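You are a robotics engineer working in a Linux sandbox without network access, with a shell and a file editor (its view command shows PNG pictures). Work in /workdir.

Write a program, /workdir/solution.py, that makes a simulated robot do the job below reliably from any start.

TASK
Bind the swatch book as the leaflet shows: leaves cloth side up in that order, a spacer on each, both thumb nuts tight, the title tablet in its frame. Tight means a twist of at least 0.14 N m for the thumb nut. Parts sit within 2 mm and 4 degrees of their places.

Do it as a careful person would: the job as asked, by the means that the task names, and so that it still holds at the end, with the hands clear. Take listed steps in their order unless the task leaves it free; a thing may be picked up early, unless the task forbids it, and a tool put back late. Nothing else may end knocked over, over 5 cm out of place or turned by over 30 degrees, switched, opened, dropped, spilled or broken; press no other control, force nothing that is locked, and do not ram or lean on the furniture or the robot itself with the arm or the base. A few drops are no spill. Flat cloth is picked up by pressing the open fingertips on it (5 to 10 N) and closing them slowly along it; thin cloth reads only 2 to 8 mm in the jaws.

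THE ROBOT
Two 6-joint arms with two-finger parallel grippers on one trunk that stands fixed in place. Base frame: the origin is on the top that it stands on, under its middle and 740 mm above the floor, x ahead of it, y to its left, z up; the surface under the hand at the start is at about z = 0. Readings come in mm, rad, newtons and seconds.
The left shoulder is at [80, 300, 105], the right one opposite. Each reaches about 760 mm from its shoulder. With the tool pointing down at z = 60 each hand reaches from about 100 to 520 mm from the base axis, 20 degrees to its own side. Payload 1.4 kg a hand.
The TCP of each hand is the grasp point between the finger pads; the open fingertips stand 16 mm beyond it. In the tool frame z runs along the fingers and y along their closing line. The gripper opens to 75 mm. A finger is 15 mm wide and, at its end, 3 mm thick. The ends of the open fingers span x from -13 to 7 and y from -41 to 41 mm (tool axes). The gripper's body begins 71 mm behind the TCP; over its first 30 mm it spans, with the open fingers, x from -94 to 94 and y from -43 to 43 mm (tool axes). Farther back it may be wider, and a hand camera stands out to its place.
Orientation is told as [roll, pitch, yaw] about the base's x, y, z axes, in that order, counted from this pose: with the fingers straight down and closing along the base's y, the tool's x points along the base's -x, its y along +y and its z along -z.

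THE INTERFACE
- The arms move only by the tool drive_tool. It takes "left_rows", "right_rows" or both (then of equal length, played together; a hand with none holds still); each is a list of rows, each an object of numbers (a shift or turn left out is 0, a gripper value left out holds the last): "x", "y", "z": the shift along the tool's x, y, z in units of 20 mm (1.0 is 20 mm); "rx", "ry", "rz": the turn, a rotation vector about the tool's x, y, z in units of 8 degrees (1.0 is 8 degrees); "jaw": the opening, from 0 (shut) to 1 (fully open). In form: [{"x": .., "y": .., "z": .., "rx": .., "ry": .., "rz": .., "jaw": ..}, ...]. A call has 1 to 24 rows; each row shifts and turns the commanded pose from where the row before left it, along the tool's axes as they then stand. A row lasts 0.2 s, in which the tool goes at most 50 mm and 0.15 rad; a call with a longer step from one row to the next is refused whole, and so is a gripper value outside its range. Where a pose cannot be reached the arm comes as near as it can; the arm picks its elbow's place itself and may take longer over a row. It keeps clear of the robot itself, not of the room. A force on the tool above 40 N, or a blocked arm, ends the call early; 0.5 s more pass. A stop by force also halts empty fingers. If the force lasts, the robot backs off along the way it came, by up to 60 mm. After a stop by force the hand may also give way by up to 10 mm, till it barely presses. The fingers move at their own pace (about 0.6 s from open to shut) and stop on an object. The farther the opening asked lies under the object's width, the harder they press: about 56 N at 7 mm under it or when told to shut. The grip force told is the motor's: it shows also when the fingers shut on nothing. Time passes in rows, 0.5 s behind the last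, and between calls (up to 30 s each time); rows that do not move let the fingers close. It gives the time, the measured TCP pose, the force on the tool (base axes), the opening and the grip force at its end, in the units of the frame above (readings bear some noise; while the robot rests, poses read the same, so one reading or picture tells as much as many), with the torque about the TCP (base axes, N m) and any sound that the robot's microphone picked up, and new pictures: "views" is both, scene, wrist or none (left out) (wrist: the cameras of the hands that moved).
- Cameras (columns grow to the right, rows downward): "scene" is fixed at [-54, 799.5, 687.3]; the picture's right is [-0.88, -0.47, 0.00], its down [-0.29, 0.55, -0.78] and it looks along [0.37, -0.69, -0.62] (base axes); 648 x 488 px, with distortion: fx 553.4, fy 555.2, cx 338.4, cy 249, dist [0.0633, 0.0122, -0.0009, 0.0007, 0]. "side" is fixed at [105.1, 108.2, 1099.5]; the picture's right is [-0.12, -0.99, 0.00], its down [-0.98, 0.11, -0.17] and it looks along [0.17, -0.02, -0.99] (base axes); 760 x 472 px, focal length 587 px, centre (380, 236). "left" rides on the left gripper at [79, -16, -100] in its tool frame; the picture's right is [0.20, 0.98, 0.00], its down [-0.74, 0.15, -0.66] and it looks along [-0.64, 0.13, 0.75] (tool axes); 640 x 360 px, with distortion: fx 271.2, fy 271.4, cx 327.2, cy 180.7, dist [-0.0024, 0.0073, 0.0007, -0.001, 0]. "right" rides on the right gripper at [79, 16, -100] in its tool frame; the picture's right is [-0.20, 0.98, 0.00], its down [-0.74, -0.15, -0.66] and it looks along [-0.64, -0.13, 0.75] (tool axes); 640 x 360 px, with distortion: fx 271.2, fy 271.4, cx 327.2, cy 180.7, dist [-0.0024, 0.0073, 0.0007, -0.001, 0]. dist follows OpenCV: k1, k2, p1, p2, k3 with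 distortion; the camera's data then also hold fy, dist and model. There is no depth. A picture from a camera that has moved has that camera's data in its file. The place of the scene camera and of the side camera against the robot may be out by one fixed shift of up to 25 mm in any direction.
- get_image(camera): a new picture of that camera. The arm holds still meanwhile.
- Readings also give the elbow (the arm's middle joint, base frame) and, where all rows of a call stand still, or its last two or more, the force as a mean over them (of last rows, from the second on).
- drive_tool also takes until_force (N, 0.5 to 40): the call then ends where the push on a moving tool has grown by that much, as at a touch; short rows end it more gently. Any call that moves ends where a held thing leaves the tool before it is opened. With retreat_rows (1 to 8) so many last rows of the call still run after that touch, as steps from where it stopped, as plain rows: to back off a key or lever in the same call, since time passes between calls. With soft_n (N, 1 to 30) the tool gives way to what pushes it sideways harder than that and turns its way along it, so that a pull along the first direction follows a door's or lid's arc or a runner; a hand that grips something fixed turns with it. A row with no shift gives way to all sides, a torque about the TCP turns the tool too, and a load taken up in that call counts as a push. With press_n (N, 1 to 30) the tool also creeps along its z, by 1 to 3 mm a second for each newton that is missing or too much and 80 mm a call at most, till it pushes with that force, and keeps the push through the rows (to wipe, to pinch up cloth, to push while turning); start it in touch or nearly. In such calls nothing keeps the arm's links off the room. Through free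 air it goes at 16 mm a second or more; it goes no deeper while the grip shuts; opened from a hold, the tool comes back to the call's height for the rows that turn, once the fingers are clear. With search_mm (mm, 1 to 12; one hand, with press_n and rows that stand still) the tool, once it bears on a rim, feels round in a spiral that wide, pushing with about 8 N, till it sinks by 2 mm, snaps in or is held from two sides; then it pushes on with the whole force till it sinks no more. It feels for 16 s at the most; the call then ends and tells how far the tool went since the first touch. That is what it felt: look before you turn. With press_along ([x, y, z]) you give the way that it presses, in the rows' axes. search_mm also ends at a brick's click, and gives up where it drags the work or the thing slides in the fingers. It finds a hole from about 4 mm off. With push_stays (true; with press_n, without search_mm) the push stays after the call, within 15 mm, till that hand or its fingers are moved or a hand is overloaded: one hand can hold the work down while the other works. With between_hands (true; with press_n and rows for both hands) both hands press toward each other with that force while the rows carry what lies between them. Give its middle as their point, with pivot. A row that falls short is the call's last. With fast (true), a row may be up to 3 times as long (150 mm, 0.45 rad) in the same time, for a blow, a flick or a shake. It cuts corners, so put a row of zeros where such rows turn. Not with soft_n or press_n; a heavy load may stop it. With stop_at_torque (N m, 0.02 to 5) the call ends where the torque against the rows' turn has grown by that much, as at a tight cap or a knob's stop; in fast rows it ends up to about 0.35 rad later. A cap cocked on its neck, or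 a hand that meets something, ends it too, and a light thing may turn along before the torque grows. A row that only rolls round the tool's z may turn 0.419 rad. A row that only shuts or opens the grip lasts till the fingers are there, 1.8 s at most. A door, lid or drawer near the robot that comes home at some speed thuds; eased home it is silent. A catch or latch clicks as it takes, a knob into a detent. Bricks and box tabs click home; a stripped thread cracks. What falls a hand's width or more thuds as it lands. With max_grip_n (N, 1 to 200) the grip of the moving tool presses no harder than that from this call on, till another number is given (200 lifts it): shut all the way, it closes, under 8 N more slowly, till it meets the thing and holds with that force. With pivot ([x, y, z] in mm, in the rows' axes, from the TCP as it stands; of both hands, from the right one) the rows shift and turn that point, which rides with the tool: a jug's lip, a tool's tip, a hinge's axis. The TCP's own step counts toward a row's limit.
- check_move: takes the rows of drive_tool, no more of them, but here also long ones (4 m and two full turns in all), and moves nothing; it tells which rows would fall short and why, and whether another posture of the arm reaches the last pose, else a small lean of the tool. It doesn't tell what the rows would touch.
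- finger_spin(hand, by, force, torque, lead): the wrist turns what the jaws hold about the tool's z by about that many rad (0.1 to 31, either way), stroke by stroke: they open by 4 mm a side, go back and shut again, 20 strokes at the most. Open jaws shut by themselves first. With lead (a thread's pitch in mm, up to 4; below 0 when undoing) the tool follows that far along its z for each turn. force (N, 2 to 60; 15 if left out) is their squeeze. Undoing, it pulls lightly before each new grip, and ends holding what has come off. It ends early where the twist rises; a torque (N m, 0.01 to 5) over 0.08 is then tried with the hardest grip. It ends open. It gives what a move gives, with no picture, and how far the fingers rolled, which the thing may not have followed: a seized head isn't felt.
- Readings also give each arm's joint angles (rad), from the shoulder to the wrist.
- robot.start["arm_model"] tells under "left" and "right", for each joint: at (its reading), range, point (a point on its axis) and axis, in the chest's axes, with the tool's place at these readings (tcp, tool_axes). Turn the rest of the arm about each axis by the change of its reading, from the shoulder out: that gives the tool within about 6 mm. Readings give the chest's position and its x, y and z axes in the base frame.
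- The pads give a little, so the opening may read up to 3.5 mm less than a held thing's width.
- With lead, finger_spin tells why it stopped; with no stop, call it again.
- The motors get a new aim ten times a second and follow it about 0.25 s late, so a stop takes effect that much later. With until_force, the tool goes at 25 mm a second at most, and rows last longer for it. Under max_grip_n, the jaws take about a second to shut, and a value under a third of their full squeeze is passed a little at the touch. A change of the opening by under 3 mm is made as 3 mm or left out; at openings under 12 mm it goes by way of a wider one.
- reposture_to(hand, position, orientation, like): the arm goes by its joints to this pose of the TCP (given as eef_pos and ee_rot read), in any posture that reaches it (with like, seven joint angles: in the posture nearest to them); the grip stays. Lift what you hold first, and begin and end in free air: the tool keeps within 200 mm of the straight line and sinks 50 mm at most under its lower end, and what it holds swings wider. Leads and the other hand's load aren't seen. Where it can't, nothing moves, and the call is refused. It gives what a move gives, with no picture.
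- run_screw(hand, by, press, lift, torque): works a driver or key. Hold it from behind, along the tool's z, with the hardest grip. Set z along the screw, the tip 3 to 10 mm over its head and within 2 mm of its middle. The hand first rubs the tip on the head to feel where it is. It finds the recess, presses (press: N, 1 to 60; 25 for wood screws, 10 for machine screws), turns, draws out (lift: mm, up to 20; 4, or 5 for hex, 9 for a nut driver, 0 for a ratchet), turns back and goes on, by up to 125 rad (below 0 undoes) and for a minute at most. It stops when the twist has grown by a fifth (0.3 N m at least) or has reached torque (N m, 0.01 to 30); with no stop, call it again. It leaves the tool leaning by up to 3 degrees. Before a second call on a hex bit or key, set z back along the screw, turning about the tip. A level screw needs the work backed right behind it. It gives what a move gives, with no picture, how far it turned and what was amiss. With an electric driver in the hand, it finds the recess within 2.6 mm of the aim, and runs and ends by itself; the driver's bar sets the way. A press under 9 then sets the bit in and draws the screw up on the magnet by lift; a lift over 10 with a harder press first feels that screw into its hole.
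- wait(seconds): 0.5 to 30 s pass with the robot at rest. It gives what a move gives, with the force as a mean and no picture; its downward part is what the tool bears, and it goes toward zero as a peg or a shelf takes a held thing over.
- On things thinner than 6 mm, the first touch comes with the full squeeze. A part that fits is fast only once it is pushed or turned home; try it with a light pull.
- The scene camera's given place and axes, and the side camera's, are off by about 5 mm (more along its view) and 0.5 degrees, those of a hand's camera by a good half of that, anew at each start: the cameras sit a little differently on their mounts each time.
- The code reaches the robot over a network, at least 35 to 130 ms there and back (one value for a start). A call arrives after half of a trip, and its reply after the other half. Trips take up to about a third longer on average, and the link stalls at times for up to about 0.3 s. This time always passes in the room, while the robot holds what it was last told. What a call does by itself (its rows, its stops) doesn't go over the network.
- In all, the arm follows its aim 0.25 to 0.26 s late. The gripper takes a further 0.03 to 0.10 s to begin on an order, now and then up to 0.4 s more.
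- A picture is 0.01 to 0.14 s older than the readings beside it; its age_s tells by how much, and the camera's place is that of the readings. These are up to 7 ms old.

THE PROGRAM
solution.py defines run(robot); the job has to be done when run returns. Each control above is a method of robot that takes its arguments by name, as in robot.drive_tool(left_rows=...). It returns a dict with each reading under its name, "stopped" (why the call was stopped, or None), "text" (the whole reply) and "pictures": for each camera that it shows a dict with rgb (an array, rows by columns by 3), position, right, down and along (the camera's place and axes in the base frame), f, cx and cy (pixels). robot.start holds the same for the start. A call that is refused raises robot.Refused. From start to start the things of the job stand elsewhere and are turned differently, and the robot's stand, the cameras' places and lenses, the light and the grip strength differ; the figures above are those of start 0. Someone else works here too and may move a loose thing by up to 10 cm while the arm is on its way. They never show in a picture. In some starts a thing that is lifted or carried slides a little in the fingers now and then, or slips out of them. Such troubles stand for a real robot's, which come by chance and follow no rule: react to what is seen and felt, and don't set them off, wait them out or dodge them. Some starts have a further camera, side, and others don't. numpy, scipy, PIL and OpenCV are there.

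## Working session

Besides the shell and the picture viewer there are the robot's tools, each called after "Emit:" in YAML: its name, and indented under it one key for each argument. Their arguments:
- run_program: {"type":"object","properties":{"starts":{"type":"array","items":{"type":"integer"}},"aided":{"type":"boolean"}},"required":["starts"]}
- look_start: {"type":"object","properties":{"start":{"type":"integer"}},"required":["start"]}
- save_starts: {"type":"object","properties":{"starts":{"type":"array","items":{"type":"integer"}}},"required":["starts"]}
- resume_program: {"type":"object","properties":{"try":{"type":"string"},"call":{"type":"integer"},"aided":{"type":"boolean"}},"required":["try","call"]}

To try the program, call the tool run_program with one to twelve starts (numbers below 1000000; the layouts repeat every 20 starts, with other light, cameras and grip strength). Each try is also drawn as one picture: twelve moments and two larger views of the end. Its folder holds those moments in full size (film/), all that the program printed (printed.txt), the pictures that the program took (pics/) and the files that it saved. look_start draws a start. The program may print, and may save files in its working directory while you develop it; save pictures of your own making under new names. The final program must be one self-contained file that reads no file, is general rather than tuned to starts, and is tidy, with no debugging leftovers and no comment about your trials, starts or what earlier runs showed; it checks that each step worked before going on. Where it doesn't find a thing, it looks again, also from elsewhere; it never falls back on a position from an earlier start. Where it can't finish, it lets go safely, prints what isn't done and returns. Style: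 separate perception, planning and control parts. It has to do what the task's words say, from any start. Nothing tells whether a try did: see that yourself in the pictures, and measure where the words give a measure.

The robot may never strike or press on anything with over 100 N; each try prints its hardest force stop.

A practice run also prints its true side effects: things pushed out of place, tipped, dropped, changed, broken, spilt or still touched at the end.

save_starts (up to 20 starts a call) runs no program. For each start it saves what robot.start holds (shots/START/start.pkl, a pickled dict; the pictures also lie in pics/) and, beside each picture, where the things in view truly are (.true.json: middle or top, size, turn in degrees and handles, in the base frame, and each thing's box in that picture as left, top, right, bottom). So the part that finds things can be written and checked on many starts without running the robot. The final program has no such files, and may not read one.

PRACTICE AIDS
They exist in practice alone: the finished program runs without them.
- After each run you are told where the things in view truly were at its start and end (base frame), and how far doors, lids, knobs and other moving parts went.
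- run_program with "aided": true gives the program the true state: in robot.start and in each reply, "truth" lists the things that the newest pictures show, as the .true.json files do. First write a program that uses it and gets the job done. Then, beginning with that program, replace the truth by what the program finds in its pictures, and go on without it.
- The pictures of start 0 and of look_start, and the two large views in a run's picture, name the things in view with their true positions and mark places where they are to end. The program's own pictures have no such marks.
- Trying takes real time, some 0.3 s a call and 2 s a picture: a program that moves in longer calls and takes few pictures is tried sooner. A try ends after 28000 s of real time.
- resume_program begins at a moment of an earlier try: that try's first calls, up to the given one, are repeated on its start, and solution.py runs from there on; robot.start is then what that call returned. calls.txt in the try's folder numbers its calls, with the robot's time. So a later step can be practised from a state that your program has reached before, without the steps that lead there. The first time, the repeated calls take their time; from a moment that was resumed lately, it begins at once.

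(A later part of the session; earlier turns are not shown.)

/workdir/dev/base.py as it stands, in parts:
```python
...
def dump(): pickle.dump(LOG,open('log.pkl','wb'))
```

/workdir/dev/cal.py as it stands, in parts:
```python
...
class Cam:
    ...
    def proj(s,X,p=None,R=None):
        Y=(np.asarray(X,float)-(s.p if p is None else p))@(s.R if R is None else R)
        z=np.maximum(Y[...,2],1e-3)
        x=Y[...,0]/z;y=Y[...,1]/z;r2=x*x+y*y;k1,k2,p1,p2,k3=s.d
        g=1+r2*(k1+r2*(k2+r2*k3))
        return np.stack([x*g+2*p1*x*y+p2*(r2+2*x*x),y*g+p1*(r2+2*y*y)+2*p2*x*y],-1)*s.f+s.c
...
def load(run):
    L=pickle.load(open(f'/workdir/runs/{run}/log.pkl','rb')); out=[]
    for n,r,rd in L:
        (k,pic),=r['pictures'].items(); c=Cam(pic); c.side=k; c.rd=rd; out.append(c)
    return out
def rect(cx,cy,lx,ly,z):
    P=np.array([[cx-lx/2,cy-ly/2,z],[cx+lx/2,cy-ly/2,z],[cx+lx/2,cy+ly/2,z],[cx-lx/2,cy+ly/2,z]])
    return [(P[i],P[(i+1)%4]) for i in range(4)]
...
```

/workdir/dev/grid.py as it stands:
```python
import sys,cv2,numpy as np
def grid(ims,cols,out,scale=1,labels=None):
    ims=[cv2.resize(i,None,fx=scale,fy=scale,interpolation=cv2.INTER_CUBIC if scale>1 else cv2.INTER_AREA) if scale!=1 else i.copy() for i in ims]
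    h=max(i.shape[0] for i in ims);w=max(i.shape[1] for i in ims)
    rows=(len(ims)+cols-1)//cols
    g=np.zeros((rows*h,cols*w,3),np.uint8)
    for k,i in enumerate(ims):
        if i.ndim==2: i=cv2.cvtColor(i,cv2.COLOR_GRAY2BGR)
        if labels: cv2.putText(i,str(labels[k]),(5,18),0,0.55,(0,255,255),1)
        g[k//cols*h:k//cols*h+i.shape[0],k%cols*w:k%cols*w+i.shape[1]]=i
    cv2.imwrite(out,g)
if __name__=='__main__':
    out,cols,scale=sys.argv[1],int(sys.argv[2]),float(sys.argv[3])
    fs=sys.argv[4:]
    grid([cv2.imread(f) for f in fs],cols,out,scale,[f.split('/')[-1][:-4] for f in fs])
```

View /workdir/v/a.png

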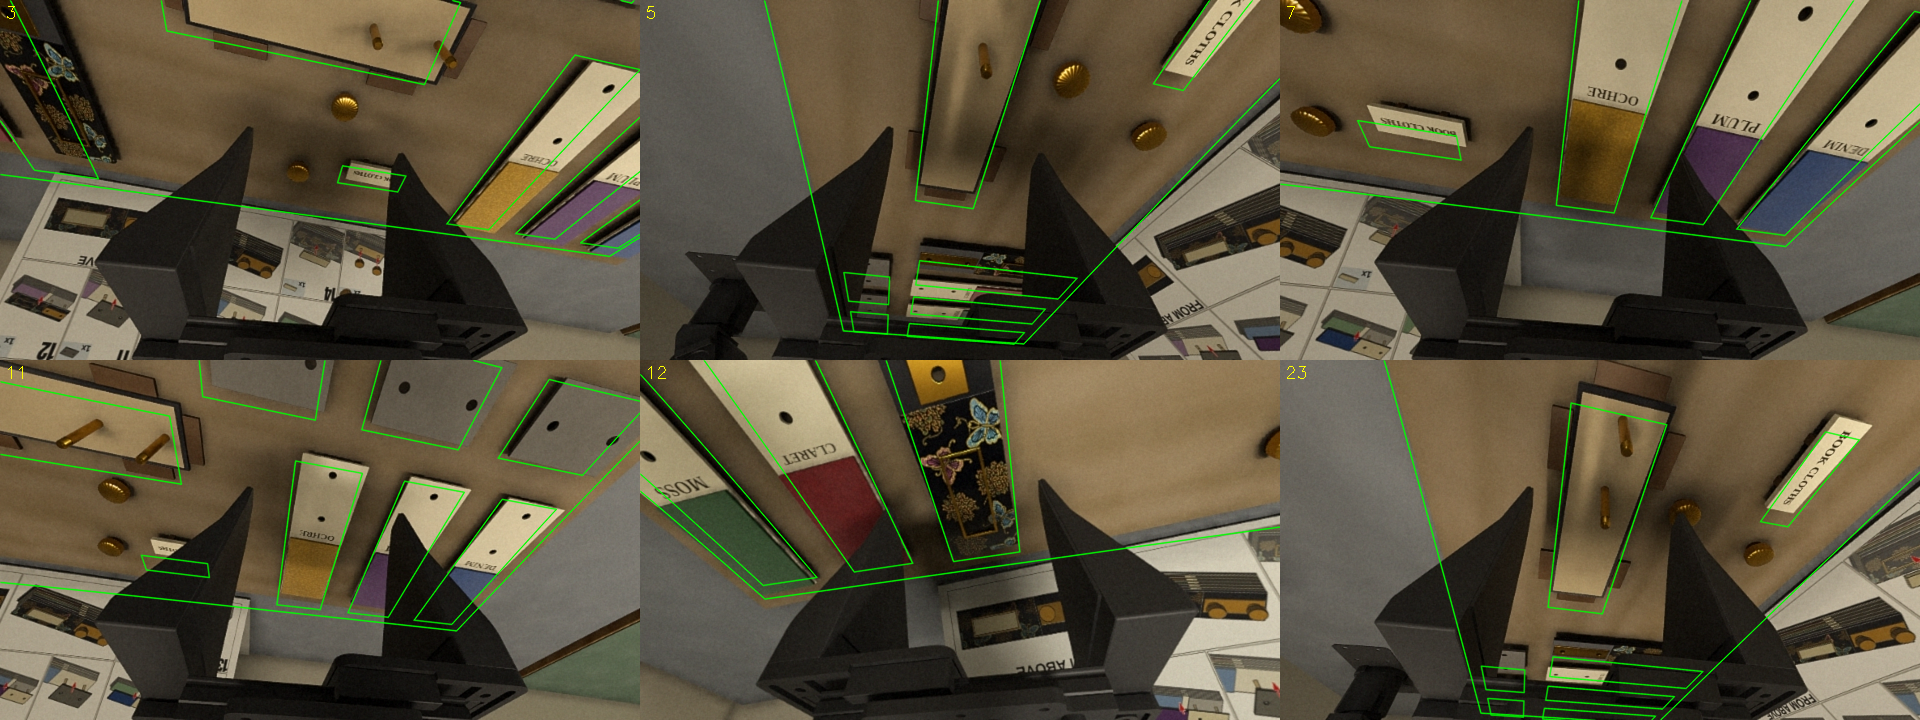

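```bash
cd /workdir/dev; cat > fit0.py <<'E'
from cal import *
from scipy.ndimage import gaussian_filter1d, map_coordinates
LUM=np.array([1,1,1])/3; RB=np.array([1.,0,-1.])*1.5; BL=np.array([0,0,1.])
def plate(cx,cy,lx,ly,z0,z1,w,sides='0123',name=''):
    out=[]
    for i,(a,b) in enumerate(rect(cx,cy,lx,ly,z1)):
        if str(i) in sides: out.append(dict(a=a,b=b,h=z1-z0,w=w,name=name+str(i)))
    return out
def samples(c,edges,sp=6):
    X=[];T=[];W=[];N=[]
    for e in edges:
        if 'r' in e:
            th=np.arange(12)*np.pi/6; o=np.c_[np.cos(th),np.sin(th),0*th]
            X.append(e['c']+e['r']*o);T.append(np.cross([0,0,1],o));W.append(np.tile(e['w'],(12,1)));N+=[e['name']]*12;continue
        a,b=e['a'],e['b'];L=np.linalg.norm(b-a);t=(b-a)/L;o=np.cross(t,[0,0,1])
        s=np.arange(2,L-2,0.5);P=a+s[:,None]*t
        if (c.p-a)@o>0: P=P-[0,0,e['h']]
        ok=((P-c.p)@c.R)[:,2]>25;P=P[ok]
        if len(P)<2: continue
        uv=c.proj(P);d=np.r_[0,np.cumsum(np.linalg.norm(np.diff(uv,axis=0),axis=1))]
        i=np.unique(np.floor(d/sp),return_index=True)[1];P=P[i]
        X.append(P);T.append(np.tile(t,(len(P),1)));W.append(np.tile(e['w'],(len(P),1)));N+=[e['name']]*len(P)
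    X,T,W,N=np.vstack(X),np.vstack(T),np.vstack(W),np.array(N)
    uv=c.proj(X);Y=(X-c.p)@c.R
    ok=(uv[:,0]>4)&(uv[:,0]<635)&(uv[:,1]>4)&(uv[:,1]<355)&(Y[:,2]>25)&(np.linalg.norm(Y,axis=1)<420)&(np.abs(Y[:,:2]/Y[:,2:]).max(1)<1.3)
    X,T,W,N,uv=X[ok],T[ok],W[ok],N[ok],uv[ok]
    ok=MASK[c.side][uv[:,1].astype(int),uv[:,0].astype(int)]==0
    X,T,W,N,uv=X[ok],T[ok],W[ok],N[ok],uv[ok]
    t=c.proj(X+0.1*T)-uv;t/=np.linalg.norm(t,axis=1)[:,None]
    n=np.c_[-t[:,1],t[:,0]]
    o=c.proj(X+0.1*np.cross(T,[0,0,1]))-uv
    n*=np.sign((n*o).sum(1))[:,None]
    return X,uv,t,n,W,N
MASK={}
for k,poly in dict(left=[(248,120),(256,126),(254,160),(228,312),(330,310),(345,292),(385,295),(383,240),(396,147),(408,152),(432,192),(500,262),(535,330),(505,360),(130,360),(90,260),(160,200),(215,168)],right=[(247,141),(256,150),(270,210),(272,280),(315,284),(328,312),(428,305),(398,150),(396,114),(406,116),(440,160),(500,190),(562,248),(520,360),(140,360),(110,325),(150,255),(215,188)]).items():
    m=np.zeros((360,640),np.uint8);cv2.fillPoly(m,[np.array(poly)],1);MASK[k]=cv2.dilate(m,np.ones((7,7),np.uint8))
def profiles(c,uv,t,n,W,R,step=0.5):
    s=np.arange(-R,R+step/2,step)
    P=(uv[:,None,None]+s[None,:,None,None]*n[:,None,None]+np.array([-2,-1,0,1,2])[None,None,:,None]*t[:,None,None]).astype(np.float32)
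    v=cv2.remap(c.rgb.astype(np.float32),P[...,0].reshape(len(uv),-1),P[...,1].reshape(len(uv),-1),cv2.INTER_LINEAR,borderMode=cv2.BORDER_REPLICATE).reshape(len(uv),len(s),5,3).mean(2)
    g=gaussian_filter1d(v,0.7/step,axis=1,order=1)/step
    m=gaussian_filter1d(v,2/step,axis=1)+8
    return s,-((g/m)*W[:,None]).sum(2)
def moved(c,d): return c.p+d[:3],Rot.from_rotvec(d[3:]).as_matrix()@c.R
def jac(c,X,uv,n):
    J=[]
    for k in range(6):
        d=np.zeros(6);d[k]=1e-2 if k<3 else 1e-4
        J.append(((c.proj(X,*moved(c,d))-uv)*n).sum(1)/d[k])
    return np.array(J).T
rng=np.random.default_rng(0)
def coarse(c,edges,R,sig):
    X,uv,t,n,W,N=samples(c,edges,8);s,g=profiles(c,uv,t,n,W,R,1.);J=jac(c,X,uv,n)
    g=np.clip(g/0.08,0,1)
    mu=np.zeros(6);S=np.diag(sig**2)
    for it,sm in enumerate((3,3,2.5,2,2,1.5,1,1,0.7)):
        gs=gaussian_filter1d(g,sm,axis=1)
        D=rng.multivariate_normal(mu,S,3000)
        idx=np.clip(np.round(D@J.T+R).astype(int),0,len(s)-1)
        sc=gs[np.arange(len(X)),idx].sum(1)-0.5*((D/sig)**2).sum(1)*0.3
        b=D[np.argsort(-sc)[:60]];mu=b.mean(0);S=np.cov(b.T)*1.5
    c.p,c.R=moved(c,mu)
def match(c,edges,R):
    X,uv,t,n,W,N=samples(c,edges);s,g=profiles(c,uv,t,n,W,R)
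    i=np.clip((g*np.exp(-0.5*(s/R)**2)).argmax(1),1,len(s)-2);k=np.arange(len(i))
    a,b,d=g[k,i-1],g[k,i],g[k,i+1]
    off=s[i]+0.5*np.clip(0.5*(a-d)/np.minimum(a-2*b+d,-1e-6),-1,1)
    ok=(b>0.03)&(i>1)&(i<len(s)-2)
    return X[ok],uv[ok],n[ok],off[ok],N[ok],ok.mean()
def fine(c,edges,Rs=(5,3,3,2.5)):
    for R in Rs:
        X,uv,n,off,N,fr=match(c,edges,R);J=jac(c,X,uv,n);d=np.zeros(6)
        for sc in (2,1,.6,.5,.5):
            w=1/(1+((off-J@d)/sc)**2)
            H=J.T@(J*w[:,None])/0.25+np.diag(1/np.array([3,3,3,.02,.02,.02])**2)
            d=np.linalg.solve(H,J.T@(w*off)/0.25)
        c.p,c.R=moved(c,d)
    c.cov=np.linalg.inv(H);c.m=(X,uv,n,off-J@d,N)
    return len(X),fr,np.median(np.abs(off-J@d))
def model0():
    E=plate(370,90,330,900,0,6,RB,name='board')+plate(330,88,56,194,6,10,-LUM,name='back')+plate(455,170,22,64,14,19,LUM,name='tab')+plate(412,-125,194,56,14,18,-LUM,name='front')
    for y in (485,395,305,-215,-305): E+=plate(365,y,100,54,14,17,LUM,'023',name='leaf')
    for y in (470,360,250,-180,-290): E+=plate(255,y,54,76,14,17,-RB,name='sp')
    return E
def segs_of(E): return [(e['a'],e['b']) for e in E if 'a' in e]
if __name__=='__main__':
    C=load('003_start0')[3:-1]+load('004_start0');E=model0()
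    for i,c in enumerate(C):
        try:
            if c.side=='left': c.R=c.R@Rot.from_rotvec([-0.035,-0.02,0]).as_matrix()
            coarse(c,E,25,np.array([5,5,5,.03,.03,.03]));coarse(c,E,10,np.array([3,3,3,.015,.015,.015]));r=fine(c,E)
        except Exception as e: print(i,e);c.cov=np.eye(6)*100;continue
        print(i,c.side,np.round(r,2),'dp',np.round(c.p-c.p0,1),'dr',np.round(np.degrees(Rot.from_matrix(c.R@c.R0.T).as_rotvec()),2),'sd',np.round(np.sqrt(np.diag(c.cov))[:3],2))
    pickle.dump(C,open('C0.pkl','wb'))
E
time python3 fit0.py
```

```text
0 left [219.     0.94   0.47] dp [-4.2 -2.3  5. ] dr [-2.91 -1.54  0.76] sd [0.25 0.27 0.16]
1 left [227.     0.99   0.3 ] dp [-5.2 -2.5  0.5] dr [-2.42 -2.28  1.12] sd [0.11 0.14 0.15]
2 left [194.     0.87   0.2 ] dp [ -7.4 -10.5  -3.1] dr [-3.45 -1.18  1.23] sd [0.16 0.35 0.12]
3 left [193.     0.87   0.2 ] dp [ -7.8 -12.8  -2.6] dr [-3.61 -1.23  1.21] sd [0.12 0.24 0.08]
4 left [2.48e+02 9.80e-01 1.70e-01] dp [-6.3  1.7 -1.9] dr [-1.77 -3.48  0.97] sd [0.24 0.11 0.12]
5 left [248.     0.98   0.26] dp [-5.5  2.1 -1.3] dr [-1.76 -3.46  0.9 ] sd [0.14 0.07 0.09]
6 left [202.     0.96   0.27] dp [-7.9 -0.4 -3.3] dr [-3.37 -2.2   1.13] sd [0.16 0.24 0.25]
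7 left [2.11e+02 9.70e-01 2.10e-01] dp [-7.6 -0.9 -3. ] dr [-3.25 -2.13  1.25] sd [0.11 0.18 0.12]
8 left [356.     0.97   0.38] dp [-6.7 -0.3 -2.6] dr [-1.69 -3.55  0.9 ] sd [0.14 0.15 0.16]
9 right [211.     0.92   0.3 ] dp [ 0.9 -4.   5.1] dr [ 3.24 -0.31 -2.02] sd [0.68 0.19 0.14]
10 right [192.     0.96   0.26] dp [-0.3 -3.2  5.2] dr [ 3.38 -0.57 -1.71] sd [0.7  0.21 0.15]
11 right [1.93e+02 9.70e-01 1.60e-01] dp [ 5.  -9.7  6.9] dr [ 2.15  1.11 -2.14] sd [0.17 0.26 0.09]
12 left [1.97e+02 8.80e-01 1.50e-01] dp [ -7.7 -10.6  -2.9] dr [-3.48 -1.27  1.22] sd [0.17 0.37 0.12]
13 left [1.99e+02 8.50e-01 1.60e-01] dp [ -8.2 -12.9  -2.8] dr [-3.33 -1.23  1.25] sd [0.14 0.38 0.1 ]
14 left [1.99e+02 8.50e-01 1.90e-01] dp [ -8.2 -13.4  -3. ] dr [-3.34 -1.32  1.15] sd [0.13 0.28 0.09]
15 left [2.05e+02 8.60e-01 2.00e-01] dp [ -8.4 -13.9  -3.3] dr [-3.35 -1.32  1.02] sd [0.13 0.31 0.09]
16 left [2.02e+02 8.50e-01 1.60e-01] dp [ -8.3 -13.9  -3.1] dr [-3.33 -1.29  1.06] sd [0.13 0.28 0.09]
17 left [1.98e+02 8.50e-01 1.50e-01] dp [ -8.2 -13.9  -3.6] dr [-3.23 -1.27  1.05] sd [0.13 0.29 0.09]
18 left [229.     0.96   0.52] dp [-6.5  1.7 -4.2] dr [-4.38 -1.16  0.69] sd [0.16 0.25 0.12]
19 left [229.     0.96   0.48] dp [-7.5  0.9 -4. ] dr [-4.19 -1.48  1.01] sd [0.18 0.14 0.11]
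20 left [210.     0.92   0.25] dp [-7.6 -0.6 -3. ] dr [-3.53 -1.51  1.08] sd [0.13 0.12 0.09]
21 left [1.79e+02 8.20e-01 1.40e-01] dp [-5.4  0.7  0.6] dr [-2.65 -2.44  1.13] sd [0.17 0.1  0.12]
22 left [1.74e+02 8.70e-01 1.40e-01] dp [-5.2  0.4 -0. ] dr [-2.93 -2.25  0.89] sd [0.18 0.16 0.14]
23 left [133.     0.85   0.33] dp [ -3.9 -15.1   1.7] dr [-2.81 -2.21  0.84] sd [0.24 0.32 0.2 ]
24 left [232.     0.98   0.24] dp [-7.2 -2.3 -2.3] dr [-3.02 -1.8   1.24] sd [0.12 0.19 0.14]
25 left [296.     0.91   0.36] dp [-5.1 -6.   5.4] dr [-2.71 -1.43  0.79] sd [0.11 0.17 0.14]
26 left [232.     0.87   0.41] dp [-10.4  -3.7   8.8] dr [-3.42 -1.1  -0.77] sd [0.1  0.2  0.18]
27 left [168.     0.81   0.3 ] dp [-10.2  -1.5  -5. ] dr [-2.32 -3.36  0.99] sd [0.22 0.28 0.23]
28 left [142.     0.9    0.35] dp [-5.  -1.6  5.2] dr [-2.28 -1.82 -0.21] sd [0.31 0.48 0.27]
29 left [1.59e+02 9.40e-01 1.50e-01] dp [-6.8 -0.8  3.7] dr [-2.36 -2.81 -0.41] sd [0.3  0.89 0.2 ]
30 left [1.51e+02 1.00e+00 1.40e-01] dp [-5.7  0.2  1.8] dr [-2.4  -2.47  0.4 ] sd [0.14 0.75 0.33]
31 left [255.     0.94   0.26] dp [-5.3  1.1  0.1] dr [-1.73 -3.33  0.45] sd [0.13 0.1  0.13]
32 left [231.     0.84   0.3 ] dp [-5.6  0.2  4. ] dr [-1.27 -3.16 -0.34] sd [0.11 0.15 0.09]
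33 left [2.86e+02 9.60e-01 2.30e-01] dp [-7.4  2.5 -2.3] dr [-2.04 -3.65  1.08] sd [0.07 0.07 0.11]
34 left [250.     0.83   0.85] dp [-6.6  0.8  0.2] dr [-1.6  -3.92  0.18] sd [0.16 0.25 0.17]
35 left [2.76e+02 7.10e-01 2.40e-01] dp [-6.7 -3.1  3.7] dr [-2.49 -2.44 -0.23] sd [0.14 0.17 0.11]
36 left [3.51e+02 9.50e-01 2.70e-01] dp [-6.4 -1.1 -1.2] dr [-2.26 -3.12  0.85] sd [0.09 0.08 0.1 ]
37 right [2.91e+02 9.50e-01 2.30e-01] dp [ 1.8 -2.1  4.9] dr [ 3.08  0.06 -1.97] sd [0.1  0.09 0.13]
38 right [212.     0.91   0.38] dp [ 0.9 -2.1  5.1] dr [ 3.27 -0.12 -1.82] sd [0.67 0.14 0.11]
39 right [148.     0.91   0.19] dp [-3.  -3.5  4.9] dr [ 3.63 -0.54 -0.84] sd [0.97 0.23 0.27]
40 right [213.     0.81   0.64] dp [-0.8 -0.2  2. ] dr [ 2.33 -0.14  0.35] sd [0.09 0.11 0.09]
41 right [178.     0.85   0.2 ] dp [-4.  5. -4.] dr [ 2.42  0.3  -2.4 ] sd [0.55 0.13 0.14]
42 right [166.     0.64   0.66] dp [-5.6 -3.9 -3.8] dr [ 1.37 -1.8  -3.37] sd [1.28 0.14 0.15]
43 right [165.     0.98   0.26] dp [-4.5 -2.1 -2.6] dr [ 2.25  2.13 -2.04] sd [0.23 0.16 0.15]
44 right [177.     0.96   0.32] dp [-4.6 -9.6  0.7] dr [ 2.11  2.26 -0.54] sd [0.15 0.56 0.2 ]
real	0m7.419s
user	0m12.421s
sys	0m0.597s
```

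```bash
cd /workdir/dev; cat > t2.py <<'E'
from fit0 import *
C=pickle.load(open('C0.pkl','rb'))
def top(c,x0,x1,y0,y1,z,k=5):
    im=np.clip(c.top(x0,x1,y0,y1,z,k)[...,::-1]*1.4,0,255).astype(np.uint8).copy()
    for x in range(int(x0//10+1)*10,x1,10):
        cv2.line(im,(0,(x1-x)*k),(8,(x1-x)*k),(0,255,0));cv2.putText(im,str(x),(9,(x1-x)*k+3),0,.33,(0,255,0))
        for y in range(int(y0//10+1)*10,y1,10): cv2.circle(im,((y1-y)*k,(x1-x)*k),1,(255,255,0),-1)
    for y in range(int(y0//10+1)*10,y1,10):
        cv2.line(im,((y1-y)*k,0),((y1-y)*k,8),(0,255,0));cv2.putText(im,str(y),((y1-y)*k-10,18),0,.33,(0,255,0))
    return im
if __name__=='__main__':
    a=top(C[20],280,380,-30,205,10);b=top(C[1],280,380,-30,205,10)
    grid([a,b],1,'/workdir/v/a.png')
    grid([top(C[33],305,515,270,340,17),top(C[37],305,515,-160,-90,18),top(C[38],305,515,-160,-90,21),top(C[36],215,425,205,295,17)],4,'/workdir/v/b.png')
E
python3 t2.py
```

```text
(no output)
```

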